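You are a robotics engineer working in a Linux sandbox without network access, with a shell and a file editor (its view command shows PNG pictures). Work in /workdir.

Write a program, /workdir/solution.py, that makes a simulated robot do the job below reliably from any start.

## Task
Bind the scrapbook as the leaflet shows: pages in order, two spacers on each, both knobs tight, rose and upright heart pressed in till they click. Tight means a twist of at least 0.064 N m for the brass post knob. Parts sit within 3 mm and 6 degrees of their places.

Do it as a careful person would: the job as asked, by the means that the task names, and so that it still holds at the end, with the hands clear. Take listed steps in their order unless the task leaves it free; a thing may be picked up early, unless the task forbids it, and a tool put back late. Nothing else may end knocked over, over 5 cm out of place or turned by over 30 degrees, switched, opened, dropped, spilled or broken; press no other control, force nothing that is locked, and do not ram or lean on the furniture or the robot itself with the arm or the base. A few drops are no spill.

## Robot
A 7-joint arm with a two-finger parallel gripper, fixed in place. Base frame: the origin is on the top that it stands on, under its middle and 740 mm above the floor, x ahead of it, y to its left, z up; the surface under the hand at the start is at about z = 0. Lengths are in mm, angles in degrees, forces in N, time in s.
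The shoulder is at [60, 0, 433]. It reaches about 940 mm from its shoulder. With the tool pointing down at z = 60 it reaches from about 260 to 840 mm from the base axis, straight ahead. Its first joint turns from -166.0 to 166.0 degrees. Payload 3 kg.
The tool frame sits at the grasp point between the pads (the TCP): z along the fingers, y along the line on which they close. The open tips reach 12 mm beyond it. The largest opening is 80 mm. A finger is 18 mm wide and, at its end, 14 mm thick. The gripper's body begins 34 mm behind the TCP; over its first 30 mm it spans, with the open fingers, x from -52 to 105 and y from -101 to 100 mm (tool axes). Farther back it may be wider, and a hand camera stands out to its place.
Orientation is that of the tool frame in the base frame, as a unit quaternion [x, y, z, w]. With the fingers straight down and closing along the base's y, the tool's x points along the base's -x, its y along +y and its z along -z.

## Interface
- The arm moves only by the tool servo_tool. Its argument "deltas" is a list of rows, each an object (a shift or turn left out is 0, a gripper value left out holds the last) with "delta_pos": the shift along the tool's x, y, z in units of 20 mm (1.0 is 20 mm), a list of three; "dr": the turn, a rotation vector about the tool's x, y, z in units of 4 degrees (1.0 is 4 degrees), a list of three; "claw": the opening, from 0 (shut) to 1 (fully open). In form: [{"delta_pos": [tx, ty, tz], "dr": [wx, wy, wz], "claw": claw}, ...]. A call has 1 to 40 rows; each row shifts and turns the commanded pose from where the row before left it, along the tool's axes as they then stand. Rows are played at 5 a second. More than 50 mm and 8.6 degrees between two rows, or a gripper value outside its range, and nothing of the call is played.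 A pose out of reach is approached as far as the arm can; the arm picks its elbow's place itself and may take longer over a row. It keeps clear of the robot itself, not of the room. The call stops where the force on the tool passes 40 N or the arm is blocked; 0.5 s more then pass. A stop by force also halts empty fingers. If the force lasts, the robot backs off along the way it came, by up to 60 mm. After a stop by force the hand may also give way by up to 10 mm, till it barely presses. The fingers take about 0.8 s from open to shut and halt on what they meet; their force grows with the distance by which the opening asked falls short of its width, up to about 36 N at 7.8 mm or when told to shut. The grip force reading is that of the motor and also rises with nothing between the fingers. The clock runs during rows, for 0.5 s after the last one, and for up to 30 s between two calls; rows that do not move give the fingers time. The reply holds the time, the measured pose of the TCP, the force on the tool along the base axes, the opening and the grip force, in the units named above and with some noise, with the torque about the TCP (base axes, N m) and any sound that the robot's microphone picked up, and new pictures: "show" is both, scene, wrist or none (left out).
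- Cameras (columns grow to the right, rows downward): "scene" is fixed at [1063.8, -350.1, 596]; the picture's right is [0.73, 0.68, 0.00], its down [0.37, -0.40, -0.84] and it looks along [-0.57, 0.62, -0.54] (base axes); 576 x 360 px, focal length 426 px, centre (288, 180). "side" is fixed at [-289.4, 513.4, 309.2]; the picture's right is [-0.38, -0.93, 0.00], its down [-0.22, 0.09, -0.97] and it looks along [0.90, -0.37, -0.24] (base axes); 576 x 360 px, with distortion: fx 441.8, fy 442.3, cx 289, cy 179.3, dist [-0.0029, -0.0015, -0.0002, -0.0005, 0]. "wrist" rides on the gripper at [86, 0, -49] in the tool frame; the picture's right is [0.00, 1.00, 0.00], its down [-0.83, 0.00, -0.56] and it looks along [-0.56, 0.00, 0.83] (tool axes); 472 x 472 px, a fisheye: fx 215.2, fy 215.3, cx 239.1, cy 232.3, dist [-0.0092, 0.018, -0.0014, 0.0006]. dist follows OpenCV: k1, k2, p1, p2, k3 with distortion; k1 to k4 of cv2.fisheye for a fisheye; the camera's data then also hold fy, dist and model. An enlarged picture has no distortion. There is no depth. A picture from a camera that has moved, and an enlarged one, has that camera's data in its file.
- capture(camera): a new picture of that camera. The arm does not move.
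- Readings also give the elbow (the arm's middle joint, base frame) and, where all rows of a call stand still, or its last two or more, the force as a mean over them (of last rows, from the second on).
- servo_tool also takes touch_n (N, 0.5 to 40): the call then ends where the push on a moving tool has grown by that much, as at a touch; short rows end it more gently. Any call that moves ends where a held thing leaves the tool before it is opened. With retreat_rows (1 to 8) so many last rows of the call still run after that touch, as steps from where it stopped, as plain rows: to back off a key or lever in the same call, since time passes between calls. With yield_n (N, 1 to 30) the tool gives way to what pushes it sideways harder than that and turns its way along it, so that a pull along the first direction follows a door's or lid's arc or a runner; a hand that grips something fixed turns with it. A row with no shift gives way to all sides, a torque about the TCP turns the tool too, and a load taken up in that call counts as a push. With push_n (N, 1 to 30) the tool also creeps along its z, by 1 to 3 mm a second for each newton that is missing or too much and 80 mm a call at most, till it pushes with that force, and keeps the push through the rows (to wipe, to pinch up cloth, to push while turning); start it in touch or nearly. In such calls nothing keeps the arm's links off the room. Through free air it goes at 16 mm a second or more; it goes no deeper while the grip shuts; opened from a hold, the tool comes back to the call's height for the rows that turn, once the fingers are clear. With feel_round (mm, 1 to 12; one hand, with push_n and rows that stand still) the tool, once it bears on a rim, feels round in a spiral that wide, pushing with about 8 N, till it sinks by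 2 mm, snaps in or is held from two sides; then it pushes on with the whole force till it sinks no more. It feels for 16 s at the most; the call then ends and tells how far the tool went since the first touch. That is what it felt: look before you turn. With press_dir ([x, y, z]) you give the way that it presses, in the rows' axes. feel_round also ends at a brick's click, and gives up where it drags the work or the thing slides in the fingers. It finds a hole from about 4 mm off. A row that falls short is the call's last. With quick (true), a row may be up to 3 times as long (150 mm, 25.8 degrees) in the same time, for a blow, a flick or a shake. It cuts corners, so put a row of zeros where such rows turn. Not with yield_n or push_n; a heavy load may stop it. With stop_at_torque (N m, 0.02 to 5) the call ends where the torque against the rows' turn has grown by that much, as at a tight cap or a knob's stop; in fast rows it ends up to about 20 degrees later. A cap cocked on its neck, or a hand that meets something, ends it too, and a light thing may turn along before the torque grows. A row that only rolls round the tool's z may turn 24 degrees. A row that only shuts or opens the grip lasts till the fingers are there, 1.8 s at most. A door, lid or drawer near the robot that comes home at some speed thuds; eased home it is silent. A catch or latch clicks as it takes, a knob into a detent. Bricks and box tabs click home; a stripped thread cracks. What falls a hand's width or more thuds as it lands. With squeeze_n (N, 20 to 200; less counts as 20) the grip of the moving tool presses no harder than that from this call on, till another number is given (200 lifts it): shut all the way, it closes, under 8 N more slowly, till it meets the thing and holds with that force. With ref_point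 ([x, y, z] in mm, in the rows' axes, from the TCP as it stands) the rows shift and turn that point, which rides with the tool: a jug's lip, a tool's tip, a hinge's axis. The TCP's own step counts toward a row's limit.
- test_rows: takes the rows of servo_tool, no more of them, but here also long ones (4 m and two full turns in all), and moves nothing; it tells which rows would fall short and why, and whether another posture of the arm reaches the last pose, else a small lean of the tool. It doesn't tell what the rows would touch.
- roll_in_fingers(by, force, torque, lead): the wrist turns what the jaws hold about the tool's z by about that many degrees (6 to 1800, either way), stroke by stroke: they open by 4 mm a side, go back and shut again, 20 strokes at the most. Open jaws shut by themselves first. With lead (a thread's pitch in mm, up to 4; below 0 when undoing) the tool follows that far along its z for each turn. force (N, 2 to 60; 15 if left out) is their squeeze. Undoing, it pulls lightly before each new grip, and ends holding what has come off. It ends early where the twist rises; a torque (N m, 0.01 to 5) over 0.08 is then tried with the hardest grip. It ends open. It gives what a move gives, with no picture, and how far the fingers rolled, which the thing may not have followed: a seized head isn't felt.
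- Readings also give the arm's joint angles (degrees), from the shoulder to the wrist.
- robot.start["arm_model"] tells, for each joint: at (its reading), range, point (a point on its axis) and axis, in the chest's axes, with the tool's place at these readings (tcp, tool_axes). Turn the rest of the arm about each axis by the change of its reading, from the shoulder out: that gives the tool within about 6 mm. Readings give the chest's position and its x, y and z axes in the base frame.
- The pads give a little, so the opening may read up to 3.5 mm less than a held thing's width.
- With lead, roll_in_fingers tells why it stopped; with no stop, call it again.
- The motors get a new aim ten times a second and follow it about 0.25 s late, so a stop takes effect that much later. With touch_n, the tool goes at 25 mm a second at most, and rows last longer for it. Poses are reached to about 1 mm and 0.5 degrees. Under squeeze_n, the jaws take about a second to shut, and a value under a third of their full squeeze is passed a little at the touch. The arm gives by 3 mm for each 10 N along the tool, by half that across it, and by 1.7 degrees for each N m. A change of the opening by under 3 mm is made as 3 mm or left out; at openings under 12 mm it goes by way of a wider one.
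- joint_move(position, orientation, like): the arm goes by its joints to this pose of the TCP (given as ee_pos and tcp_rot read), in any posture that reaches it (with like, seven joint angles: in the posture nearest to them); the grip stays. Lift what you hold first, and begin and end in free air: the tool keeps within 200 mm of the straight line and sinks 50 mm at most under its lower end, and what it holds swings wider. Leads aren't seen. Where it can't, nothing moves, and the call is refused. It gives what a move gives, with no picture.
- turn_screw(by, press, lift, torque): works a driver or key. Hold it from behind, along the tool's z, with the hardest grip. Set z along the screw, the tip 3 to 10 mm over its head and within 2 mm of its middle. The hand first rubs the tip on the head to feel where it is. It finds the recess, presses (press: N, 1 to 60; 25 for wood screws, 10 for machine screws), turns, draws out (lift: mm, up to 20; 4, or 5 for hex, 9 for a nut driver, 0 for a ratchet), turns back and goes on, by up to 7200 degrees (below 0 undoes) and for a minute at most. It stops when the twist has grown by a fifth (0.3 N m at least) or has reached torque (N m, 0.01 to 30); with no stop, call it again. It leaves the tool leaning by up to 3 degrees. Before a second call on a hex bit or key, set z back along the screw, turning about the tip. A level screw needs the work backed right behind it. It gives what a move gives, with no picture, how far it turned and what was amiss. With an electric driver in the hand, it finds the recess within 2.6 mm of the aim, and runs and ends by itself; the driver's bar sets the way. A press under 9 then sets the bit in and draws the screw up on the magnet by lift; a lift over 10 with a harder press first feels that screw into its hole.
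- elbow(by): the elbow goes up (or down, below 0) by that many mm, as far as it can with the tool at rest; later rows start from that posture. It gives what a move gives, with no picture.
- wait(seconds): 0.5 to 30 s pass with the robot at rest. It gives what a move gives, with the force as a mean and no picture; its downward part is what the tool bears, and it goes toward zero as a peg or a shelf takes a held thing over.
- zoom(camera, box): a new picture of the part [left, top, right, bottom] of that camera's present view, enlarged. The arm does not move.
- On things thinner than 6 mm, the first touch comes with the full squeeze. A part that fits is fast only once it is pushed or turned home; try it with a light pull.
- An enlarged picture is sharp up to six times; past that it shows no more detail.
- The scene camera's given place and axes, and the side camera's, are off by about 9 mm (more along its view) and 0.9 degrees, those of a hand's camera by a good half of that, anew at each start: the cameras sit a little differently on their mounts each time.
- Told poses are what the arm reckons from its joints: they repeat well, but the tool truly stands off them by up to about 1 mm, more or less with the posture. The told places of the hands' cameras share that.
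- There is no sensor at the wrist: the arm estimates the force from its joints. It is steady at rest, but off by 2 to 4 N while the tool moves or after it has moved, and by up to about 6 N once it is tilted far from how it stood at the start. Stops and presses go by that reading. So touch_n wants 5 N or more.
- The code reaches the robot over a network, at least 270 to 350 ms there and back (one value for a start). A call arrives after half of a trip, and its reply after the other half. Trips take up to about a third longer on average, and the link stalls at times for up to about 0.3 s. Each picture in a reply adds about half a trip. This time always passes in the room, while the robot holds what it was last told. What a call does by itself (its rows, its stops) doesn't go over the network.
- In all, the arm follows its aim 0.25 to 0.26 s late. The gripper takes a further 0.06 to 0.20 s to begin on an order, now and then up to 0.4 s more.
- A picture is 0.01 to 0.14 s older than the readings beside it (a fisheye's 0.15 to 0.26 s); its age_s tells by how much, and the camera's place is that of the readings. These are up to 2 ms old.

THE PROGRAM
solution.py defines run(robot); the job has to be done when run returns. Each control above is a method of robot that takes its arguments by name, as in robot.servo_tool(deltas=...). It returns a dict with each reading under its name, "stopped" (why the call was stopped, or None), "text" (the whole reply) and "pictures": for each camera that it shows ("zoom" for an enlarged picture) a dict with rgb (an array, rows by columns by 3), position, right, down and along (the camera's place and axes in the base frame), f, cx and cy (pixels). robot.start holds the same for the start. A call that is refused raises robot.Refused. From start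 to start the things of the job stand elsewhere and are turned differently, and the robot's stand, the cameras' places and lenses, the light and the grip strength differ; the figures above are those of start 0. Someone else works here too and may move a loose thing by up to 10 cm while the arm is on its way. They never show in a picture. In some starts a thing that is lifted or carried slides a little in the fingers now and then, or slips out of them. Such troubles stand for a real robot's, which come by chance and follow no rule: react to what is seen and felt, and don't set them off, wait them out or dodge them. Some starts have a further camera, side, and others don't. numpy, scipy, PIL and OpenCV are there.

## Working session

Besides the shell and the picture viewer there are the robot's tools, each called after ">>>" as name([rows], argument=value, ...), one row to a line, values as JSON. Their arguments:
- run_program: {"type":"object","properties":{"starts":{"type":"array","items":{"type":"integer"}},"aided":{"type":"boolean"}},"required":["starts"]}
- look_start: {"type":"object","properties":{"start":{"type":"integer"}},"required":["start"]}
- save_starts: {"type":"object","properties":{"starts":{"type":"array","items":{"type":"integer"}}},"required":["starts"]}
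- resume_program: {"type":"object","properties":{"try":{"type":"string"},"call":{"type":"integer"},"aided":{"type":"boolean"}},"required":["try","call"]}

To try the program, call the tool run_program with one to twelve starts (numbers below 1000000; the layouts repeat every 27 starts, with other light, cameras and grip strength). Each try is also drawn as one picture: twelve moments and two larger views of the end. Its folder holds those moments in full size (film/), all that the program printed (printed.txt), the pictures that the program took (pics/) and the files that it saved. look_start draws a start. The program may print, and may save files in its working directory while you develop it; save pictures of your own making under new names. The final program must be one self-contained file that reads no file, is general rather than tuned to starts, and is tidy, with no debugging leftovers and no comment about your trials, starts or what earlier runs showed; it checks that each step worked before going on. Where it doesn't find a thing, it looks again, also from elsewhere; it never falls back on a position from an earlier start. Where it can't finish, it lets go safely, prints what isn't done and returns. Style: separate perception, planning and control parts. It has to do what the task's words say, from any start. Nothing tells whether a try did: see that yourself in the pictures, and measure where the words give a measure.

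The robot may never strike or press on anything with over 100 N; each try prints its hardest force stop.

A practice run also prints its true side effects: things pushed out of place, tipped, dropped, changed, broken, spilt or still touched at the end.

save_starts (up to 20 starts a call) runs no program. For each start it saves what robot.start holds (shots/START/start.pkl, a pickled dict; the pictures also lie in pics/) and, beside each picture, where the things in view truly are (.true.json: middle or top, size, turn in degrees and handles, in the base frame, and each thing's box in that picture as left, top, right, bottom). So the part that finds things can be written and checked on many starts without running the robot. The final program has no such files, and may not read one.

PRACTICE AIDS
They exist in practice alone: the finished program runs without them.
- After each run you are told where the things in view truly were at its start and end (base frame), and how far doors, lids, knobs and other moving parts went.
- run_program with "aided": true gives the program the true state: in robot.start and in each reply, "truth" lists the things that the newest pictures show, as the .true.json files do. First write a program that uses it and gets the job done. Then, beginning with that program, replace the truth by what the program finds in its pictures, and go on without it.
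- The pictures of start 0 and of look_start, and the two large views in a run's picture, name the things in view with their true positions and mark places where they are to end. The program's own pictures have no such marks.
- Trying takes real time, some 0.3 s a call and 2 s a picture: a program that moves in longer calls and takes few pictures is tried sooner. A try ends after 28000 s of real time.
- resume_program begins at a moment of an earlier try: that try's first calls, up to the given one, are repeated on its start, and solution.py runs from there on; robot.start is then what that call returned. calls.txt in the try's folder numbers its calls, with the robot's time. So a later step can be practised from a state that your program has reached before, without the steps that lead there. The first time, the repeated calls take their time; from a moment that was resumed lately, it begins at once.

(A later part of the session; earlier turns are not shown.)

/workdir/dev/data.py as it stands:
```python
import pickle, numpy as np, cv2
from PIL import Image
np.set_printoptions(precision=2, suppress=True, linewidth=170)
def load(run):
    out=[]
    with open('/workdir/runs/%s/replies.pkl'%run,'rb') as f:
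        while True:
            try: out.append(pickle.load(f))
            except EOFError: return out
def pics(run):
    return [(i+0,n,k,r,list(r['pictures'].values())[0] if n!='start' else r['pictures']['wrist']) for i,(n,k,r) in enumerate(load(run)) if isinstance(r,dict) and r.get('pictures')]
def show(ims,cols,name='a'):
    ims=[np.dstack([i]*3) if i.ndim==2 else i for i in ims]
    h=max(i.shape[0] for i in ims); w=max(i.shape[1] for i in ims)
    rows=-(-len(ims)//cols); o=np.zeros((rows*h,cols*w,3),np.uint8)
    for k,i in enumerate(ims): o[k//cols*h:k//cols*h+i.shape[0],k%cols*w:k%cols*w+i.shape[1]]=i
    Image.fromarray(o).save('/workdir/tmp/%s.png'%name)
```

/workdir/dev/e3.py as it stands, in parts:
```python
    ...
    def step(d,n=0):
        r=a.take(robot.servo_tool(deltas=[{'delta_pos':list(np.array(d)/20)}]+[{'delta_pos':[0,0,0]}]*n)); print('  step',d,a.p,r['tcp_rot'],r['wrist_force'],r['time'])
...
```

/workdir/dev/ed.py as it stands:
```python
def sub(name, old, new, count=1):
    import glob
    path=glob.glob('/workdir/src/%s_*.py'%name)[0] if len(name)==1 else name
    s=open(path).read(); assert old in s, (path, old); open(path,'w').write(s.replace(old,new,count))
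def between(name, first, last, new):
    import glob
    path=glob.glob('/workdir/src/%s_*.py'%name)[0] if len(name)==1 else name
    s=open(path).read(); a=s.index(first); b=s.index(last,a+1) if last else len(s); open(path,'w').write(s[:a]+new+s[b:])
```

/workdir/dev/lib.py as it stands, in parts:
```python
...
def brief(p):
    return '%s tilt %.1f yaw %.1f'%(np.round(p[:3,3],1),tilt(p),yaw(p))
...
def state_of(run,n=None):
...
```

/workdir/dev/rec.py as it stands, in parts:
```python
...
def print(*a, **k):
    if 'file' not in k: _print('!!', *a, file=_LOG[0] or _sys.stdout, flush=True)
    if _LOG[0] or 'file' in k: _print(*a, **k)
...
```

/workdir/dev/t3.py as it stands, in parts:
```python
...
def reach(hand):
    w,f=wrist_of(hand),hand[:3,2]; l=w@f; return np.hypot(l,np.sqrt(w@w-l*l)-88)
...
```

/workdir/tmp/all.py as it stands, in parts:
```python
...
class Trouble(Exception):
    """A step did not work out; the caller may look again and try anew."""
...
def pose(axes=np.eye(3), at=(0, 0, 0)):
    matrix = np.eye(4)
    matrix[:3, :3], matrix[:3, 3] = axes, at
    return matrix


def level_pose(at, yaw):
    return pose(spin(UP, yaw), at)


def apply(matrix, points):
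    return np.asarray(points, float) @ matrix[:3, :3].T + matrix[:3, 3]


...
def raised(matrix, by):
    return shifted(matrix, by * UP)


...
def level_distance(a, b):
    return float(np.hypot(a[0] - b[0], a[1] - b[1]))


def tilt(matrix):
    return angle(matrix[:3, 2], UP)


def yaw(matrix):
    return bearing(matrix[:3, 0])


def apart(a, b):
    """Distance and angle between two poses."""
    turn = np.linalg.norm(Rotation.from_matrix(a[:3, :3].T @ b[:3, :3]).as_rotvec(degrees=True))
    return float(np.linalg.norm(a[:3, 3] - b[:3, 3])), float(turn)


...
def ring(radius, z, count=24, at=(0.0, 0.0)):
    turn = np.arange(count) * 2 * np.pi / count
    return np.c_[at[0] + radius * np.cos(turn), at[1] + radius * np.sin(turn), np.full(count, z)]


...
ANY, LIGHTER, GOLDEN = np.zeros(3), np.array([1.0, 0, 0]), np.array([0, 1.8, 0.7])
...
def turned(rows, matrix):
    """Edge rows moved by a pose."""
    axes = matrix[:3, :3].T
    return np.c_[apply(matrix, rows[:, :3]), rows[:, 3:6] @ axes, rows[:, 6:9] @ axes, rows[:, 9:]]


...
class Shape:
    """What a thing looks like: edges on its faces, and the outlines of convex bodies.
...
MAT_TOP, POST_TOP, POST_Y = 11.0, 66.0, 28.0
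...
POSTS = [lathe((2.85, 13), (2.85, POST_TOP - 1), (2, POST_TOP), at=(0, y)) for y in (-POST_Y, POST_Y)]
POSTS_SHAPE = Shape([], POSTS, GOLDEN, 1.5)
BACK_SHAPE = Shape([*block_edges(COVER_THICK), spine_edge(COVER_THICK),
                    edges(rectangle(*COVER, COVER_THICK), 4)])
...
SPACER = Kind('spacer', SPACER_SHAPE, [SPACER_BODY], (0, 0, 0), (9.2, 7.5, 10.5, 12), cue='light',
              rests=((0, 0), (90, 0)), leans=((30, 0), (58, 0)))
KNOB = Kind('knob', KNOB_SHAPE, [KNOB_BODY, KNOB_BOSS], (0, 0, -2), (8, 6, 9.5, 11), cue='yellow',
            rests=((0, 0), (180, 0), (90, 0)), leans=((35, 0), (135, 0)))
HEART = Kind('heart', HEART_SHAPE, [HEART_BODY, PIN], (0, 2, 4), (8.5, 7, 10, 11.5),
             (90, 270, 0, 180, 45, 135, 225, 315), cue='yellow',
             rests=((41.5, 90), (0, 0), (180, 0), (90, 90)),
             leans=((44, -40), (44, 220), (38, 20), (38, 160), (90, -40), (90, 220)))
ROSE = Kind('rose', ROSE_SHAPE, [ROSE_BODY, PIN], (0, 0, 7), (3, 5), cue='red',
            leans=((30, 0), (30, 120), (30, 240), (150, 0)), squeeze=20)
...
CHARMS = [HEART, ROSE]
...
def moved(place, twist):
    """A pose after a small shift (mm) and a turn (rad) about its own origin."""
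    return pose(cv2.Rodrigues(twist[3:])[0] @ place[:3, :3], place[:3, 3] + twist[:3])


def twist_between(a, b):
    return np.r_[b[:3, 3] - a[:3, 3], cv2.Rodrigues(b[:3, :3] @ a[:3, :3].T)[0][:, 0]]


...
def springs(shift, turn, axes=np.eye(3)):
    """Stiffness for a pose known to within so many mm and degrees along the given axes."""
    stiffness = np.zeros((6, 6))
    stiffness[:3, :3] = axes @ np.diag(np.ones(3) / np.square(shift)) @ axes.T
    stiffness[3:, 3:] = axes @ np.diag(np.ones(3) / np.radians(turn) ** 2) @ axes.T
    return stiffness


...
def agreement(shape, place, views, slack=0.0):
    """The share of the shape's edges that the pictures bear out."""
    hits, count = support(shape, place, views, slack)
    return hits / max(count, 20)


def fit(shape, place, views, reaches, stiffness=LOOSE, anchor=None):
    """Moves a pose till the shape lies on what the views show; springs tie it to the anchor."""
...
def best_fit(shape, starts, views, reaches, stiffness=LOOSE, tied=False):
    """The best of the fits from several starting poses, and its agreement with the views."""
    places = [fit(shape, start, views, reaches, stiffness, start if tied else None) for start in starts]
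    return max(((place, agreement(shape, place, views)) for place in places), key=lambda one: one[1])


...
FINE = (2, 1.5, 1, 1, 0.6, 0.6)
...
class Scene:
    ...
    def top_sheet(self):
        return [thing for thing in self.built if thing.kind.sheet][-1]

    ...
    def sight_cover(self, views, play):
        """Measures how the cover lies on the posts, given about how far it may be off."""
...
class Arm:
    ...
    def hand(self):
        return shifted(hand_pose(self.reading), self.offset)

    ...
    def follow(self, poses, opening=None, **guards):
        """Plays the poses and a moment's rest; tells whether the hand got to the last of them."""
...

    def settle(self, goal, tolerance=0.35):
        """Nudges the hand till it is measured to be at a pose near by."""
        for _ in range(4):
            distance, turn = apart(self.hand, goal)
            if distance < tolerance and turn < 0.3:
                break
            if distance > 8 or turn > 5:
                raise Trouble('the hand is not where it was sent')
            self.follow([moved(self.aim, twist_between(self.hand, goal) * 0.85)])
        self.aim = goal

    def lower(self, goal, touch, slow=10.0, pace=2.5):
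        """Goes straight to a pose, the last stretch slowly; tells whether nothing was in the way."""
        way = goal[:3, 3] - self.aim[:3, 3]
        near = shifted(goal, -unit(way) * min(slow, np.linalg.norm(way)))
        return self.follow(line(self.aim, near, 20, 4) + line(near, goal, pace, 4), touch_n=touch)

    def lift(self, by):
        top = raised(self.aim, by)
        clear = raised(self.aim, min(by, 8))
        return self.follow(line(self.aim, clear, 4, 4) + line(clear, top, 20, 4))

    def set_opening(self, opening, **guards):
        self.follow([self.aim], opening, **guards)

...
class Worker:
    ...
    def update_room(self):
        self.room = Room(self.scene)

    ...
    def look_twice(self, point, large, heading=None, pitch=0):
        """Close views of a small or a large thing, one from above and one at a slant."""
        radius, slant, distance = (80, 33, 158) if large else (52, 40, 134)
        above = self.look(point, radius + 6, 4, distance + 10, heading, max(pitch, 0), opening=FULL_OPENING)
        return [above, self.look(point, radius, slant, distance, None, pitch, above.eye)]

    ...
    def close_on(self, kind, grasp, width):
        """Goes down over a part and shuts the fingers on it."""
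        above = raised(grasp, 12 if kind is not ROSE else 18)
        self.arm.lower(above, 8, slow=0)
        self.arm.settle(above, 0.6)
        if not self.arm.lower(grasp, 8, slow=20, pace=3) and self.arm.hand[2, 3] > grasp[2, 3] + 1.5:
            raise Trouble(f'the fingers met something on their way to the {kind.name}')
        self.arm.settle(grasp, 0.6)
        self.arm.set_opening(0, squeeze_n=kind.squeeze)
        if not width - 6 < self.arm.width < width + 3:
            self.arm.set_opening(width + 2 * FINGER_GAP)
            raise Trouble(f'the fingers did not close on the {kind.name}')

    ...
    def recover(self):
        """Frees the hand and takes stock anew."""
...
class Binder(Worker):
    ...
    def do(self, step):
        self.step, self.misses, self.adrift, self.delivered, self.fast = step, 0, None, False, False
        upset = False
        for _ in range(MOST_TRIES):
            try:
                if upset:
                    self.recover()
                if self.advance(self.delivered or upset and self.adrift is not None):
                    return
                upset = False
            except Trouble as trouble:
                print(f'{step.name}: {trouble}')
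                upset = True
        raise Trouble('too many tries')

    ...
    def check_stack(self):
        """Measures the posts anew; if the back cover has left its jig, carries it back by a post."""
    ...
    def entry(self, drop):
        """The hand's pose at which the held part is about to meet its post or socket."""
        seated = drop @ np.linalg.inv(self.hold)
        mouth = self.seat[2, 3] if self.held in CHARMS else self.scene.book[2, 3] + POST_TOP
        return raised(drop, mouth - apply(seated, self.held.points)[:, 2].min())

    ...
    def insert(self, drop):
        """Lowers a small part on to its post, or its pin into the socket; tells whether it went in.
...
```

```bash
cd /workdir; sed -n '301,$p' src/h_job.py
```

```text
        """Does what the step needs next; tells whether the step was seen to be done."""
        kind = self.step.kind
        place = self.inspect() if may_be_there else None
        if place is None and self.delivered:
            self.delivered = False
            raise Trouble(f'the {kind.name} is not seen in its place')
        if place is None:
            self.deliver()
            return False
        self.scene.forget_near(apply(place, kind.middle))
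        self.update_room()
        if is_home(kind, place, self.seat) and (self.fast or kind.sheet or kind is SPACER):
            self.scene.built.append(Thing(kind, place if kind is ROSE else self.seat))
            self.update_room()
            return True
        self.drive_home(Thing(kind, place))
        return False

    def deliver(self):
        """Fetches a part and puts it on the book, or else puts it down to take it in a better way."""
        kind = self.step.kind
        if kind in CHARMS and not self.delivered:
            self.scene.sight_cover(self.look_twice(self.scene.top_sheet.middle, True), 1.5)
        self.pick_up(*self.find(kind, self.seat), self.seat)
        self.delivered = self.fast = self.arm.clicked = False
        misses = self.misses
        while self.misses < misses + 3 and (drop := self.hover_over_seat()) is not None:
            if (self.thread if kind.sheet else self.insert)(drop):
                self.delivered, self.adrift, self.fast = True, kind, kind in CHARMS and self.arm.clicked
                return self.tighten() if kind is KNOB else self.let_go()
            self.misses += 1
            self.arm.lift(self.entry(drop)[2, 3] + 8 - self.arm.aim[2, 3])
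        self.put_down()
        if self.misses > misses and (kind.sheet or kind is SPACER):
            self.check_stack()

    def check_stack(self):
        """Measures the posts anew; if the back cover has left its jig, carries it back by a post."""
        scene, book = self.scene, self.scene.book
        for _ in range(3):
            place = scene.sight_stack(self.look_twice(apply(scene.top_sheet.place, (36, 0, 20)), True))
            if place is None or np.less(apart(place, book), (0.9, 1.2)).all():
                return
            if tilt(place) < 1.5 and place[2, 3] < book[2, 3] + 2:
                scene.book = level_pose((*place[:2, 3], book[2, 3]), yaw(place))
                return self.update_room()
            holds = [pose(hand_axes(turn), (0, y, POST_TOP - 3)) for turn in (90, 270) for _, y in POST_SIDES]
            hold = min(holds, key=lambda one: strain(book @ one))
            self.travel([raised(place @ hold, 40)], 24)
            self.close_on(BACK_COVER, place @ hold, 8)
            self.run_along(line(self.arm.aim, raised(book @ hold, 8), 2, 1))
            self.arm.lower(book @ hold, 6, pace=1.5)
            self.let_go()

    def entry(self, drop):
        """The hand's pose at which the held part is about to meet its post or socket."""
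        seated = drop @ np.linalg.inv(self.hold)
        mouth = self.seat[2, 3] if self.held in CHARMS else self.scene.book[2, 3] + POST_TOP
        return raised(drop, mouth - apply(seated, self.held.points)[:, 2].min())

    def hover_over_seat(self):
        """Brings the held part over its seat; gives the pose to lower it to, or None if there is none."""
        looked = False
        for _ in range(4):
            for _, drop in seat_stances(self.room, self.held, self.hold, self.seat, self.arm.aim)[:6]:
                hover = hover_over(self.room, self.entry(drop), self.moving_points(), 8)
                if self.arm.reaches([*swing(self.arm.aim, hover), drop]):
                    break
            else:
                return None
            if looked and np.less(apart(hover, self.arm.aim), (12, 12)).all():
                return drop
            self.travel([hover])
            if self.held in CHARMS:
                self.scene.sight_cover([self.arm.zoom(self.scene.top_sheet.middle, 70)], 0.4)
            self.check_hold()
            looked = True
        return None

    def approach(self, drop):
        """Goes to just above where the held part meets its post or socket; gives that meeting pose."""
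        entry = self.entry(drop)
        self.arm.lower(raised(entry, 3), 8, slow=0)
        self.arm.settle(raised(entry, 3))
        return entry

    def thread(self, drop):
        """Lowers the held sheet on to the posts; tells whether it went down.

        Later attempts aim a little long or short, where the camera is least sure.
        """
        drop = shifted(drop, (0, 0, 1, -1)[self.misses % 4] * spin(UP, heading_of(drop))[:, 0])
        entry = self.approach(drop)
        self.arm.lower(raised(entry, -8), 8, slow=12, pace=2)
        shift, swing_angle = self.check_hold()
        if shift > 2.5 or swing_angle > 2 or self.arm.hand[2, 3] > entry[2, 3] - 6:
            return False
        self.arm.lower(raised(drop, -0.5), 10, slow=5, pace=2)
        return self.arm.hand[2, 3] < drop[2, 3] + 2.5

    def insert(self, drop):
        """Lowers a small part on to its post, or its pin into the socket; tells whether it went in.

        Later attempts feel round for the way.
        """
        kind, entry = self.held, self.approach(drop)
        way = entry[2, 3] - drop[2, 3]
        if kind in CHARMS:
            drop = raised(entry, -min(5.0, way))
        enough = entry[2, 3] - {SPACER: 6.0, KNOB: 0.6}.get(kind, min(2.6, way - 0.8))
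        self.arm.lower(drop, 5 if kind in CHARMS else 6, slow=60, pace=2.5 if kind is SPACER else 1.3)
        if self.misses > 0 and self.arm.hand[2, 3] > enough:
            self.arm.push(8, feel_round=3)
            if kind not in CHARMS:
                self.arm.lower(raised(self.arm.aim, drop[2, 3] - self.arm.aim[2, 3]), 6, slow=60)
        return self.arm.hand[2, 3] < enough

    def tighten(self):
        """Screws the knob between the fingers down till it is tight."""
        self.held = None
        self.fast = any(self.arm.roll(1800, KNOB_TORQUE) for _ in range(5))
        self.arm.lift(25)

    def inspect(self):
        """Looks for the step's part at its seat; gives its pose there, or None."""
        kind, middle = self.step.kind, apply(self.seat, self.step.kind.middle)
        if kind in CHARMS:
            views = self.look_twice(middle, False)
            place, _ = find_on_seat(kind, self.seat, views)
            return place if is_there(kind, place, views) else None
        radius, distance = (80, 150) if kind.sheet else (kind.radius + 16, 128)
        for turn, pitch in ((0, round(pitch_of(self.arm.aim))), (70, 0), (-140, 15)):
            view = self.look(middle, radius, 38, distance, heading_of(self.arm.aim) + turn, pitch)
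            place, score = find_on_seat(kind, self.seat, [view])
            if score > (0.45 if kind is SPACER else 0.56):
                if not kind.sheet or sheet_by_colour(place, [view]) is kind:
                    return place
        return None

    def drive_home(self, thing):
        """Sees to a part that is on its post or in its socket, but not yet as it should be."""
        kind, askew = thing.kind, wrap(yaw(self.seat) - yaw(thing.place))
        self.delivered = True
        if kind is KNOB:
            self.straddle(thing, 6)
            if self.fast:  # it went tight before it was down, so it starts afresh
                self.arm.roll(-900, 2 * KNOB_TORQUE)
            self.tighten()
        elif kind is HEART and abs(askew) > 3:
            self.straddle(thing, 10)
            self.arm.set_opening(0, squeeze_n=kind.squeeze)
            about = pose(at=thing.place[:3, 3])
            straight = about @ pose(spin(UP, askew)) @ np.linalg.inv(about) @ self.arm.aim
            self.arm.follow(line(self.arm.aim, straight, 5, 2))
            self.arm.settle(straight)
            self.let_go()
        elif kind in CHARMS:
            self.press(thing)
        else:
            self.scene.loose.append(thing)
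            self.update_room()
            self.delivered = False

    def straddle(self, thing, depth):
        """Brings the open fingers straight down on both sides of a part on the book."""
        turns = range(0, 360, 15) if thing.kind.round else thing.kind.headings[:2]
        middle = thing.middle if thing.kind is HEART else thing.place[:3, 3]
        hands = [pose(hand_axes(yaw(thing.place) + turn), middle + depth * UP) for turn in turns]
        self.travel((raised(hand, 30) for _, hand in stances(self.room, hands, 25, self.arm.aim)), 34)
        goal = raised(self.arm.aim, -30)
        self.arm.lower(goal, 8, slow=16)
        self.arm.settle(goal)

    def press(self, thing):
        """Presses the heart or the rose into its socket with the shut fingers, till it clicks."""
        top = apply(thing.place, (0, 0, thing.kind.points[:, 2].max()))
        hands = [pose(hand_axes(yaw(self.seat) + turn), top + TIP * UP) for turn in range(0, 360, 15)]
        self.travel((raised(hand, 25) for _, hand in stances(self.room, hands, 0, self.arm.aim)), 0)
        self.arm.lower(raised(self.arm.aim, -32), 5, slow=12, pace=1.2)
        for force in PRESS_FORCES[thing.kind]:
            if not self.arm.clicked:
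                self.arm.push(force)
        self.fast = self.arm.clicked
        self.arm.lift(25)

    def withdraw(self):
        """Puts down whatever is in the fingers and takes the hand clear."""
        self.arm.lift(30)
        if self.held is not None and self.arm.width > 5:
            try:
                self.put_down()
            except Trouble:
                self.arm.lower(raised(self.arm.aim, -self.arm.aim[2, 3]), 6, slow=0)
                self.let_go()
        self.arm.lift(max(10, 220 - self.arm.aim[2, 3]))


def run(robot):
    binder, steps = Binder(robot), leaflet_steps()
    try:
        binder.find_board()
        binder.survey()
        while steps:
            binder.do(steps[0])
            steps.pop(0)
        print('The scrapbook is bound.')
    except (Trouble, robot.Refused) as trouble:
        print(f'Stopped: {trouble}. Not done: {", ".join(step.name for step in steps)}.')
    binder.withdraw()
```

```bash
cd /workdir; sed -n '278,415p' src/e_find.py; cat dev/lib.py; cat dev/rec.py; cat dev/v.sh
```

```text
    def spots(self, view, plan):
        """Rough things for the small parts that a view shows on a plan."""
        things = []
        for cue, point, strength in spot_small_parts(plan, view.eye, self.large_solids(), self.stands()):
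            kind = next(kind for kind in SMALL_PARTS if kind.cue == cue)
            middle = at_height(point, view.eye, self.floors(point, 0)[0] + CUES[cue].height)
            things.append(Thing(kind, pose(at=middle - kind.middle), strength))
        return things

    def take_stock(self, views):
        """Finds the leaflet and the loose parts in wide views."""
        leaflet, score = find_leaflet(self.book, views)
        self.leaflet = leaflet if score > 0.5 else self.leaflet
        frame = raised(self.book, 4)
        plan = Plan(views, frame, *AREA, 3.5)
        earlier, self.loose = self.loose, []
        for kind in SHEETS:
            if all(thing.kind is not kind for thing in self.built):
                barred = plan.shadow(self.large_solids(), frame[:3, 3] + 1e5 * UP, 10)
                place = find_sheet(kind, plan, views, barred,
                                   [thing.place for thing in earlier if thing.kind is kind])
                self.loose += [] if place is None else [Thing(kind, place)]
        self.spot_all(views)

    def spot_all(self, views):
        """Adds the small parts that wide views show, each as the nearest view has it."""
        spotted = [(view.pixel_size(thing.middle), view, thing) for view in views
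                   for thing in self.spots(view, Plan([view], raised(self.book, 4), *AREA, 1.5))]
        for _, view, thing in sorted(spotted, key=lambda one: one[0]):
            new = all(level_distance(thing.middle, other.middle) > 13 for other in self.loose)
            trusted = nearest_views(views, thing.middle, 2 if thing.strength > 1.5 else 1)
            self.loose += [thing] if new and view in trusted else []

    def identify(self, thing, views):
        """Works out from close views just how a part lies, and any small ones right next to it."""
        if thing.kind.sheet:
            starts = [raised(thing.place, rise) for rise in (0, -5, 5)]
            place, _ = best_fit(thing.kind.shape, starts, views, (6, 4, 3, *FINE))
            self.loose.remove(thing)
            if is_there(thing.kind, place, views) and sheet_by_colour(place, views) is thing.kind:
                self.loose.append(Thing(thing.kind, place))
            return
        if not thing.rough:
            place = fit(thing.kind.shape, thing.place, views, FINE, AT_REST)
            if agreement(thing.kind.shape, place, views) > 0.58:
                thing.place = place
                return
        near = [other for other in self.loose if level_distance(other.middle, thing.middle) < 40]
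        self.loose = [other for other in self.loose if other.kind.sheet or other not in near]
        plan = Plan(views[:1], pose(at=thing.middle), (-70, 70), (-70, 70), 1)
        for spot in sorted(self.spots(views[0], plan), key=lambda one: -one.strength):
            off = level_distance(spot.middle, thing.middle)
            if off < 46 and self.is_new(spot):
                kinds = [kind for kind in SMALL_PARTS if kind.cue == spot.kind.cue]
                found = recognise_near(kinds, views, spot.middle, self.floors(spot.middle, 10), off < 15)
                spot.tries = int(off < 15) + thing.tries
                if found is None and spot.strength > 1.3 or found is not None and self.is_new(found):
                    self.loose.append(found or spot)

    def forget_near(self, point):
        self.loose = [thing for thing in self.loose if np.linalg.norm(thing.middle - point) > 7]

    def is_new(self, thing):
        return all(np.linalg.norm(thing.middle - other.middle) > 10
                   for other in self.loose + self.built if not other.kind.sheet)

    def search_sheet(self, base, kind, views):
        """Adds to the loose parts those of a kind that lie on a sheet."""
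        block = base.kind.solids[0]
        faces = ((PAGE, block[:, 2].min()), (BLOCK, block[:, 2].max()))
        standing = self.on_board(*POSTS) + [solid for thing in self.built if not thing.kind.sheet
                                            for solid in thing.solids if solid[0, 2] > base.place[2, 3]]
        for extent, height in faces:
            solids = standing + [apply(base.place, block)] * (extent is PAGE)
            for point in spot_by_parallax(views, base.place @ pose(at=height * UP), extent, solids):
                x, y, _ = apply(np.linalg.inv(base.place), point)
                floors = [apply(base.place, (x, y, level))[2] for _, level in faces]
                found = recognise_near([kind], views, point + 4 * UP, floors, True)
                self.loose += [found] if found is not None and self.is_new(found) else []

    @property
    def top_sheet(self):
        return [thing for thing in self.built if thing.kind.sheet][-1]

    def seat(self, step):
        """Where a step's part belongs; the sockets are wherever the cover has come to lie."""
        if step.kind in CHARMS:
            return self.top_sheet.place @ pose(at=(*SOCKETS[step.name], COVER_THICK + BLOCK_THICK))
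        return self.book @ step.seat

    def threaded_hole(self, place):
        """The middle of a sheet's hole through which a post runs, or None."""
        spots = [(0, y, 0) for _, y in POST_SIDES]
        for hole, post in itertools.product(apply(place, spots), apply(self.book, spots)):
            if level_distance(hole, post) < 4 and hole[2] < post[2] + POST_TOP:
                return hole
        return None

    def sight_stack(self, views):
        """The pose of the back cover with all that is on it, in the jig or out of it, or None."""
        top = self.top_sheet
        marks = turned(top.kind.shape.marks, np.linalg.inv(self.book) @ top.place)
        shape = Shape([marks], POSTS, GOLDEN, 1.5)
        starts = [self.book] + [self.book @ pose(at=point) for point in ring(7, 4, 8)]
        place, score = best_fit(shape, starts, views, (8, 6, 4, 3, *FINE))
        if score < 0.45:
            return None
        return fit(POSTS_SHAPE, place, views, FINE, springs((1, 1, 0.1), (0.1, 0.1, 1)), place)

    def sight_cover(self, views, play):
        """Measures how the cover lies on the posts, given about how far it may be off."""
        cover = self.top_sheet
        stiffness = springs((play, play, 0.3), (0.2, 0.2, play))
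        place = fit(COVER_SHAPE, cover.place, views, (2.5, *FINE), stiffness, cover.place)
        if agreement(COVER_SHAPE, place, views) > 0.45:
            cover.place = level_pose(place[:3, 3], yaw(place))


def is_there(kind, place, views):
    """Whether the views bear out a part at a pose: all of them together, and each by itself."""
    scores = [agreement(kind.shape, place, [view]) for view in views]
    return np.mean(scores) > 0.45 and min(scores) > 0.3


def centred(kind, place, hand):
    """The hand's pose in a part's frame, once the fingers have drawn the part into their middle."""
    hold = np.linalg.inv(place) @ hand
    across = (kind.solids[0] - hold[:3, 3]) @ hold[:3, 1]
    return shifted(hold, hold[:3, 1] * (across.min() + across.max()) / 2)


def find_on_seat(kind, seat, views):
    """The pose of a part that should be in its seat or just over it, and how well the views agree."""
    rises = {KNOB: (0, 3, 6), HEART: (0, 2), ROSE: (0, 2)}.get(kind, (0,))
    turns = {HEART: range(-24, 25, 12), ROSE: range(0, 360, 15)}.get(kind, (0,))
    starts = [seat @ level_pose((0, 0, rise), turn) for rise in rises for turn in turns]
    play = {HEART: 0.6, ROSE: 1.0}.get(kind, 0.3)
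import sys,glob,os
sys.path.insert(0,'/workdir/dev')
from data import *
_src=''.join(open(f).read() for f in sorted(glob.glob('/workdir/src/*.py')))
open('/workdir/tmp/all.py','w').write(_src)
exec(compile(_src,'/workdir/tmp/all.py','exec'))
def rgb(t):
    l,g,r=np.moveaxis(t,-1,0); R=l+(g+2*r)/3
    return np.clip(np.exp(np.stack([R,R-r,R-r-g],-1))-14,0,255).astype(np.uint8)
def views_of(run):
    L=load(run); m=Mount(L[0][2]['pictures']['wrist']); out=[]; w=80
    for i,(n,k,r) in enumerate(L):
        if not isinstance(r,dict): continue
        w=r.get('width',w)
        if n!='start' and r.get('pictures'):
            v=View(list(r['pictures'].values())[0],m,w); v.n=i; v.reply=r; out.append(v)
    return m,out,L

def old(name,m):
    d=pickle.load(open('/workdir/runs/%s.pkl'%name,'rb')); v=View(d['pic'],m,d['st'].get('width',80)); v.truth=d.get('truth'); return v
def mount4():
    m=Mount(pickle.load(open('/workdir/shots/4/start.pkl','rb'))['pictures']['wrist'])
    m.error=pose(Rotation.from_rotvec([0.5,0.19,-0.03],degrees=True).as_matrix(),[-0.5,-1.75,8.3]); return m
def draw(view,shape,place,scale=1,im=None,colour=(0,255,255),text=None):
    im=cv2.resize(view.lens['rgb'],None,fx=scale,fy=scale,interpolation=cv2.INTER_CUBIC) if im is None else im
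    P=apply(place,shape.edges_seen_from(apply(np.linalg.inv(place),view.eye))[:,:3]); P=P[view.sees(P)]
    for u,v in view.pixels(P)*scale:
        cv2.circle(im,(int(u*16-8),int(v*16-8)),12,colour,-1,cv2.LINE_AA,4)
    if text: cv2.putText(im,text,(3,14),0,.45,(255,255,0))
    return im
def brief(p):
    return '%s tilt %.1f yaw %.1f'%(np.round(p[:3,3],1),tilt(p),yaw(p))
def family_report(fam,P,V,reach=1.0):
  for n,rows in fam.items():
    sh=rows if isinstance(rows,Shape) else Shape([rows])
    Ps=P if isinstance(P,list) else [P]*len(V)
    fs=[find_edges(sh,p,v,reach) for p,v in zip(Ps,V)]
    f=np.vstack(fs); ac=np.vstack([a[:,3:6]@p[:3,:3] for a,p in zip(fs,Ps)])
    out=[]
    for name,sel in (('+x',ac[:,0]>0),('-x',ac[:,0]<0),('+y',ac[:,1]>0),('-y',ac[:,1]<0)):
        out.append(sel*ac[:,0 if 'x' in name else 1])
    A=np.c_[np.array(out).T,ac[:,2]]
    st=solve(A,f[:,6],f[:,7],0.2,np.eye(5)*1,np.zeros(5)); r=f[:,6]-A@st
    print('%8s'%n,'d(+x,-x,+y,-y,z)',st,'res',np.median(abs(r)).round(2),'distinct',f[:,7].mean().round(2))
import json
def truth_of(start):
    out={}
    for f in sorted(glob.glob('/workdir/shots/%d/pics/*.true.json'%start)):
        d=json.load(open(f)); d=d['things'] if isinstance(d,dict) and 'things' in d else d
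        for t in d:
            if 'centre' in t: out[(t['name'],tuple(t['centre']))]=t
    return list(out.values())
def tri(V,px):
    A=np.zeros((3,3)); b=np.zeros(3)
    for v,p in zip(V,px):
        if p is None: continue
        r=v.rays(p); M=np.eye(3)-np.outer(r,r); A+=M; b+=M@v.eye
    return np.linalg.solve(A,b)
def flat(v,frame,xr,yr,res=20,grid=2,gain=True):
    xs,ys=np.meshgrid(np.arange(*xr,1/res),np.arange(yr[1],yr[0],-1/res))
    im=rgb(v.tones_at(apply(frame,np.dstack([xs,ys,0*xs]))))
    if gain: im=np.clip((im/255.)**0.7*300,0,255).astype(np.uint8)
    for x in np.arange(np.ceil(xr[0]/grid)*grid,xr[1],grid):
        cv2.putText(im,'%g'%x,(int((x-xr[0])*res),10),0,.35,(0,255,255))
        for y in np.arange(np.ceil(yr[0]/grid)*grid,yr[1],grid):
            cv2.circle(im,(int((x-xr[0])*res),int((yr[1]-y)*res)),1,(0,255,255),-1); cv2.putText(im,'%g'%y,(0,int((yr[1]-y)*res)),0,.35,(0,255,255))
    return im
import re
KINDS={k.name:k for k in SHEETS+SMALL_PARTS+[BACK_COVER]}
def state_of(run,n=None):
    fs=sorted(glob.glob('/workdir/runs/%s/state_*.pkl'%run),key=lambda f:int(f.split('_')[-1][:-4]))
    fs=[f for f in fs if n is None or int(f.split('_')[-1][:-4])<=n]
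    d=pickle.load(open(fs[-1],'rb')); S=Scene(d['book']); S.leaflet=d['leaflet']
    def un(T):
        out=[]
        for k,p,s,t in T: out.append(Thing(KINDS[k],p,s)); out[-1].tries=t
        return out
    S.loose,S.built=un(d['loose']),S.built+un([q for q in d['built'] if q[0]!='back cover']); return S,d
_cache={}
def view_at(run,n):
    """the picture of call n"""
    if run not in _cache:
        _cache.clear(); L=load(run); m=Mount(state_of(run)[1]['lens']); m.error=state_of(run)[1]['error']; _cache[run]=L,m
    L,m=_cache[run]
    w=[r['width'] for _,_,r in L[:n+1] if isinstance(r,dict) and 'width' in r][-1]
    v=View(list(L[n][2]['pictures'].values())[0],m,w); v.n=n; return v
def events(run,prefix):
    """(line, numbers of the picture calls before it, step)"""
    out=[]; P=[]; step=''
    for l in open('/workdir/runs/%s/log.txt'%run):
        m=re.match(r'  #(\d+) w\d+ (zoom|capture)',l)
        if m: P.append(int(m.group(1)))
        if '======== ' in l: step=l.split('======== ')[1].split(' (')[0]
        if l.startswith(prefix): out.append((l.strip(),P[-8:],step))
    return out
def bright(im,scale=1,g=0.6):
    im=cv2.resize(im,None,fx=scale,fy=scale,interpolation=cv2.INTER_CUBIC)/255.; im=np.clip(im,0,1)**g
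    return np.clip(im/np.percentile(im,99.5)*255,0,255).astype(np.uint8)
def held_place(line,v,group='expected'):
    m=re.match(r'< measure_hold part at (\[.*?\]) z-axis (\[.*?\]) ([\d.]+) \(expected part at (\[.*?\]) z-axis (\[.*?\])\)',line)
    a,za,s,b,zb=map(eval,m.groups())
    if group=='expected': a,za=b,zb
    z=np.sin(np.radians(za)); z=np.r_[z,-np.sqrt(1-z@z)]
    return v.hand@pose(turn_between(-UP,z)@np.diag([1.,-1,-1]),a)


# ---- development wrapper
import pickle as _pickle, time as _time, sys as _sys, traceback as _tb
_LOG = [None]
def say(*a):
    print(*a, file=_LOG[0] or _sys.stdout, flush=True)
class Recorder:
    def __init__(self, robot):
        self._r, self.start, self.Refused = robot, robot.start, robot.Refused
        self._f = open('replies.pkl', 'wb'); _LOG[0] = open('log.txt', 'w'); self._n = 0; self._t0 = _time.time()
        _pickle.dump(('start', {}, robot.start), self._f)
    def __getattr__(self, name):
        def call(**k):
            self._n += 1
            short = ' '.join('%s=%s' % (a, len(b) if a == 'deltas' else np.round(b, 2).tolist() if isinstance(b, list) else b) for a, b in k.items() if a != 'camera')
            try:
                r = getattr(self._r, name)(**k)
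            except self.Refused as e:
                _pickle.dump((name, k, str(e)), self._f); say('  #%d' % self._n, name, short, 'REFUSED', e); raise
            _pickle.dump((name, k, r), self._f); self._f.flush()
            keep = [l for l in r['text'].split('\n') if not l.startswith(('chest', 'elbow', 'tcp_rot', 'joints allow', 'torque', 'grasp_f', 'truth', 'picture'))]
            text = ' ; '.join(keep).replace('ee_pos: ', '').replace('wrist_force: ', 'F').replace('joint angles: ', 'q').replace('width: ', 'w').replace('time: ', 't')
            say('  #%d w%d' % (self._n, _time.time() - self._t0), name.replace('servo_tool', 'go'), short, text[:420])
            return r
        return call
def _b(p):
    return 'None' if p is None else '%s t%.1f y%.1f' % (np.round(p[:3, 3], 1).tolist(), tilt(p), yaw(p))
def _h(p):
    return 'None' if p is None else '%s h%.0f p%.0f tw%.0f' % (np.round(p[:3, 3], 1).tolist(), heading_of(p), pitch_of(p), twist_of(p))
def _inhand(h):
    p = np.linalg.inv(h)
    return 'part at %s z-axis %s' % (np.round(p[:3, 3], 2).tolist(), np.round(np.degrees(np.arcsin(np.clip(p[:2, 2], -1, 1))), 1).tolist())
def _spy(owner, name, after=None, before=None):
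    f = owner[name] if isinstance(owner, dict) else getattr(owner, name)
    def g(*a, **k):
        if before: say('>', name, before(*a, **k))
        t = _time.process_time(); r = f(*a, **k); t = _time.process_time() - t
        if after: say('<', name, after(r, *a, **k), '(%.1fs)' % t if t > 1 else '')
        return r
    if isinstance(owner, dict): owner[name] = g
    else: setattr(owner, name, g)
_G = globals()
_spy(_G, 'find_book', lambda r, *a: _b(r))
_spy(_G, 'sharpen_book', lambda r, *a: '%s %.2f' % (_b(r[0]), r[1]))
_spy(Worker, 'measure_book', lambda r, s, b: '%s %s mount %s %s' % (r, _b(s.scene.book), np.round(s.arm.mount.error[:3, 3], 2), np.round(Rotation.from_matrix(s.arm.mount.error[:3, :3]).as_rotvec(degrees=True), 2)))
_spy(Scene, 'take_stock', lambda r, s, v: 'leaflet %s ' % _b(np.linalg.inv(s.book) @ s.leaflet) + '; '.join('%s %s %s' % (t.kind.name, np.round(t.middle).astype(int).tolist(), '%.1f' % t.strength if t.rough else 't%.0f' % tilt(t.place)) for t in s.loose))
_spy(_G, 'recognise', lambda r, *a: '%s %s' % (r[0].name, _b(r[1])))
_spy(_G, 'is_there', lambda r, k, p, V: '%s %s %s %s' % (r, k.name, _b(p), [round(agreement(k.shape, p, [v]), 2) for v in V]))
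_spy(Worker, 'choose_pick', lambda r, *a: 'cost %.1f w%d %s grasp %s drop %s' % (r.cost, r.hold.width, _inhand(r.hold.matrix), _h(r.grasp), _h(r.drop)))
_spy(_G, 'measure_hold', lambda r, k, e, v: '%s %.2f (expected %s) turn %.1f' % (_inhand(r[0]), r[1], _inhand(e), apart(r[0], e)[1]))
_spy(_G, 'find_on_seat', lambda r, k, s, v: '%s %.2f' % (_b(np.linalg.inv(s) @ r[0]), r[1]))
for _n in ('insert', 'thread'): _spy(Binder, _n, lambda r, s, d: '%s depth %.1f left %.1f' % (r, s.entry(d)[2, 3] - s.arm.hand[2, 3], s.arm.hand[2, 3] - d[2, 3]), lambda s, d: _h(d))
_spy(Scene, 'sight_cover', lambda r, s, v, p: '%s %.2f' % (_b(np.linalg.inv(s.book) @ s.top_sheet.place), agreement(COVER_SHAPE, s.top_sheet.place, v)))
_spy(_G, 'spot_by_parallax', lambda r, *a: np.round(r).tolist())
_spy(_G, 'find_fallen_sheet', lambda r, *a: _b(r))
def _snap(s, st):
    pack = lambda T: [(t.kind.name, t.place, t.strength, t.tries) for t in T]
    n = s.arm.robot._n
    _pickle.dump(dict(step=st.name, book=s.scene.book, leaflet=s.scene.leaflet, loose=pack(s.scene.loose), built=pack(s.scene.built), error=s.arm.mount.error, aim=s.arm.aim, offset=s.arm.offset, lens=s.arm.mount.lens, surveys=s.surveys), open('state_%d.pkl' % n, 'wb'))
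    return '======== %s (call %d)' % (st.name, n)
_spy(Binder, 'do', None, _snap)
for _n in ('press', 'straddle'): _spy(Binder, _n, None, lambda *a: '')
for _n in ('survey', 'recover', 'put_down', 'unwind'): _spy(Worker, _n, None, lambda *a: '')
_print = print
def print(*a, **k):
    if 'file' not in k: _print('!!', *a, file=_LOG[0] or _sys.stdout, flush=True)
    if _LOG[0] or 'file' in k: _print(*a, **k)
def resumed(robot, path):
    d = _pickle.load(open(path, 'rb')); K = {k.name: k for k in SHEETS + SMALL_PARTS + [BACK_COVER]}
    start = dict(robot.start); start['pictures'] = {'wrist': d['lens']}; robot.start = start
    w = Binder(robot); w.arm.aim, w.arm.offset, w.arm.mount.error, w.surveys = d['aim'], d['offset'], d['error'], d['surveys']
    w.scene = S = Scene(d['book']); S.leaflet = d['leaflet']
    for name in ('loose', 'built'):
        for k, p, s, t in [q for q in d[name] if q[0] != 'back cover']:
            getattr(S, name).append(Thing(K[k], p, s)); getattr(S, name)[-1].tries = t
    w.update_room(); steps = leaflet_steps()
    return w, steps[[s.name for s in steps].index(d['step']):]
_run = run
def run(robot):
    robot = Recorder(robot)
    try:
        _run(robot)
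    except Exception:
        say(_tb.format_exc()); raise
    say('END')
_spy(Scene, 'sight_stack', lambda r, s, v: _b(None if r is None else np.linalg.inv(s.book) @ r))
_spy(Scene, 'threaded_hole', lambda r, s, p: str(r))
#!/bin/bash
# v.sh run from-pattern lines [all]
awk -v p="$2" 'index($0,p){f=1} f' /workdir/runs/$1/log.txt | grep -v "test_rows.*every row\|zoom box\|capture\|^< recognise" | sed 's/; mean force[^;]*//; s/ ; q\[[^;]*//; s/ w[0-9]* / /; s/deltas=/n/; s/the force on the tool changed by as much as was asked.*/TOUCH/; s/part at //g; s/z-axis //g' | if [ -z "$4" ]; then grep -v "^  #[0-9]* go [^;]*;[^;]*;[^;]*; w[0-9. ]*$\|is_there False"; else cat; fi | cut -c1-${W:-210} | head -${3:-40}
```

```bash
cd /workdir; cat > tmp/e1.py <<'EOF'
import sys; sys.path.insert(0,'dev')
from ed import *
between('g','    def settle(self','    def lower(self','''    def settle(self, goal, tolerance=0.35):
        """Nudges the hand till it is measured to be at a pose near by, or meets something."""
        for _ in range(4):
            distance, turn = apart(self.hand, goal)
            if distance < tolerance and turn < 0.3:
                break
            if distance > 8 or turn > 5:
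                raise Trouble('the hand is not where it was sent')
            if not self.follow([moved(self.aim, twist_between(self.hand, goal) * 0.85)], touch_n=8):
                return
        self.aim = goal

''')
sub('g','''    def lift(self, by):''','''    def reach(self, goal, tolerance=0.35, slow=0.0):
        """Goes straight down to a pose and settles there; tells whether nothing was in the way."""
        if self.lower(goal, 8, slow, 3) or self.hand[2, 3] < goal[2, 3] + 1.5:
            self.settle(goal, tolerance)
        return apart(self.hand, goal)[0] < 1.8

    def lift(self, by):''')
between('h',"        self.arm.lower(above, 8, slow=0)\n","        self.arm.set_opening(0, squeeze_n=kind.squeeze)\n        if not width",'''        if not (self.arm.reach(above, 0.6) and self.arm.reach(grasp, 0.6, slow=20)):
            raise Trouble(f'the fingers met something on their way to the {kind.name}')
''')
sub('h','''        self.arm.lower(raised(entry, 3), 8, slow=0)
        self.arm.settle(raised(entry, 3))
        return entry''','''        if not self.arm.reach(raised(entry, 3)):
            raise Trouble(f'the {self.held.name} met something on its way to the book')
        return entry''')
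sub('h','''        goal = raised(self.arm.aim, -30)
        self.arm.lower(goal, 8, slow=16)
        self.arm.settle(goal)
''','''        if not self.arm.reach(raised(self.arm.aim, -30), slow=16):
            raise Trouble(f'the fingers met something on their way to the {thing.kind.name}')
''')
sub('h',"self.arm.lift(self.entry(drop)[2, 3] + 8 - self.arm.aim[2, 3])","self.arm.lift(max(5, self.entry(drop)[2, 3] + 8 - self.arm.aim[2, 3]))")
sub('h','''        if self.misses > misses and (kind.sheet or kind is SPACER):
            self.check_stack()
''','''        if self.misses > misses:
            self.check_stack()
''')
sub('h','''                if upset:
                    self.recover()
''','''                if upset:
                    self.recover()
                    self.check_stack()
''')
sub('h','''        scene, book = self.scene, self.scene.book
        for _ in range(3):
            place = scene.sight_stack(self.look_twice(apply(scene.top_sheet.place, (36, 0, 20)), True))
            if place is None or np.less(apart(place, book), (0.9, 1.2)).all():
                return
            if tilt(place) < 1.5 and place[2, 3] < book[2, 3] + 2:
                scene.book = level_pose((*place[:2, 3], book[2, 3]), yaw(place))
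                return self.update_room()
''','''        scene, book = self.scene, self.scene.book
        for _ in range(0 if self.step.kind in CHARMS or scene.book_is_covered() else 3):
            place = scene.sight_stack(self.look_twice(apply(scene.top_sheet.place, (36, 0, 20)), True))
            if place is None or np.less(apart(place, book), (0.7, 1.0)).all():
                return
            if tilt(place) < 1.5 and place[2, 3] < book[2, 3] + 2:
                scene.move_book(level_pose((*place[:2, 3], book[2, 3]), yaw(place)))
                return self.update_room()
''')
between('e','    def sight_stack(self','    def sight_cover(self','''    def book_is_covered(self):
        middle = apply(self.book, (48, 0, 0))
        return any(thing.kind.sheet and thing.middle[2] > MAT_TOP + 12
                   and level_distance(thing.middle, middle) < 130 for thing in self.loose)

    def sight_stack(self, views):
        """The pose of the back cover with all that is on it, in the jig or out of it, or None."""
        top = self.top_sheet
        marks = turned(top.kind.shape.marks, np.linalg.inv(self.book) @ top.place)
        lowest = min(marks[:, 2].max() + 2, POST_TOP - 7)
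        posts = [np.maximum(post, (-99, -99, lowest)) for post in POSTS]
        starts = [self.book] + [self.book @ pose(at=point) for point in ring(7, 4, 8)]
        place, score = best_fit(Shape([marks], posts, GOLDEN, 1.5), starts, views, (8, 6, 4, 3, *FINE))
        posts = Shape([], posts, GOLDEN, 1.5)
        place = fit(posts, place, views, FINE, springs((1, 1, 0.1), (0.1, 0.1, 1)), place)
        return place if score > 0.45 and agreement(posts, place, views) > 0.35 else None

    def move_book(self, place):
        for thing in self.built:
            thing.place = place @ np.linalg.inv(self.book) @ thing.place
        self.book = place

''')
sub('b',"POSTS_SHAPE = Shape([], POSTS, GOLDEN, 1.5)\n","")
EOF
python tmp/e1.py; cat > dev/u8.py <<'EOF'
from lib import *
import time
RUNS=sorted(glob.glob('/workdir/runs/021_start*')+glob.glob('/workdir/runs/022_start*'),key=lambda r:int(r.split('start')[1]))
def scenes():
    for r in RUNS:
        r=os.path.basename(r); S,d=state_of(r); yield r,S,d
if __name__=='__main__':
    for r,S,d in scenes():
        inv=np.linalg.inv(S.book)
        print(r,'book',brief(S.book))
        print('   ','; '.join('%s %s %s'%(t.kind.name[:6],np.round(apply(inv,t.middle)).astype(int).tolist(),'r%.1f'%t.strength if t.rough else 't%.0f'%tilt(t.place)) for t in S.loose if t.kind in (HEART,ROSE,KNOB)))
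EOF
cd dev; python u8.py
```

```text
021_start1 book [471.3 145.4  10.7] tilt 0.0 yaw 0.0
    rose [176, 79, 21] t0; knob [163, 0, 6] t0; knob [160, -95, -1] t44; heart [167, 165, 8] t41
021_start4 book [522.  194.9  10.9] tilt 0.0 yaw 0.1
    knob [176, 15, 6] t0; rose [176, 79, 21] t0; heart [163, 121, 8] t42; knob [176, -40, 6] t0
021_start5 book [ 528.  -245.1   11.2] tilt 0.0 yaw -179.9
    knob [154, -48, 6] t0; knob [161, 26, 6] t0; rose [176, 79, 21] t0; heart [214, 151, 8] t42
021_start6 book [303.1 435.6  11. ] tilt 0.0 yaw 45.0
    knob [175, 31, 6] t0; rose [176, 79, 21] t0; heart [151, 144, 8] t42; knob [177, -27, 6] t0
021_start7 book [422.  244.2  10.9] tilt 0.0 yaw -0.1
    rose [176, 79, 21] t0; knob [176, 15, 6] t0; heart [188, 159, 8] t41; knob [175, -103, 0] t90
021_start8 book [546.6 200.6  11.2] tilt 0.0 yaw -135.1
    knob [149, 0, 6] t0; knob [176, -40, 6] t0; rose [176, 80, 21] t0; heart [183, 129, 9] t33
022_start10 book [521.9 195.   10.8] tilt 0.0 yaw -0.2
    knob [176, 15, 6] t0; knob [176, -40, 6] t0; rose [175, 80, 21] t0; heart [173, 214, -7] t180
022_start11 book [421.3 194.9  10.9] tilt 0.0 yaw 0.0
    knob [274, 105, 6] t0; rose [176, 79, 21] t0; heart [162, 133, 8] t41; knob [154, -30, 6] t0
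022_start12 book [547.1 199.8  11.2] tilt 0.0 yaw -135.0
    knob [166, 26, 7] t0; rose [176, 79, 21] t0; heart [198, 136, 8] t41; knob [331, 77, 6] t0
021_start13 book [422.8 245.4  10.9] tilt 0.0 yaw -0.0
    knob [304, 72, 6] t0; rose [176, 79, 21] t0; knob [176, 15, 6] t0; heart [179, 193, -2] t109
021_start14 book [472.4 145.1  11.4] tilt 0.0 yaw 0.1
    rose [176, 79, 21] t0; knob [176, 15, 6] t0; knob [161, -24, 6] t0; heart [199, 143, 8] t41
021_start15 book [546.6 199.9  11.3] tilt 0.0 yaw -134.9
    rose [150, 66, 15] t0; knob [176, -40, 6] t0; knob [176, 15, 6] t0; heart [256, 158, 8] t42
021_start16 book [547.6 199.9  11.3] tilt 0.0 yaw -134.9
    knob [173, -83, 6] t0; knob [217, 70, 6] t0; heart [203, 116, 8] t41; rose [294, 114, 15] t0
021_start17 book [423.5 193.9  10.8] tilt 0.0 yaw -0.1
    heart [277, 174, 8] t42; rose [187, 69, 16] t33; knob [176, 15, 6] t0; knob [160, -70, 6] t0
021_start18 book [ 245.1 -422.2   11.2] tilt 0.0 yaw -90.0
    rose [176, 79, 21] t0; knob [176, 15, 6] t0; knob [175, -65, 6] t0; heart [184, 157, 11] t19
022_start19 book [471.7 246.   11.4] tilt 0.0 yaw 0.1
    rose [176, 79, 21] t0; knob [151, -7, 6] t0; knob [170, -62, 6] t0
```

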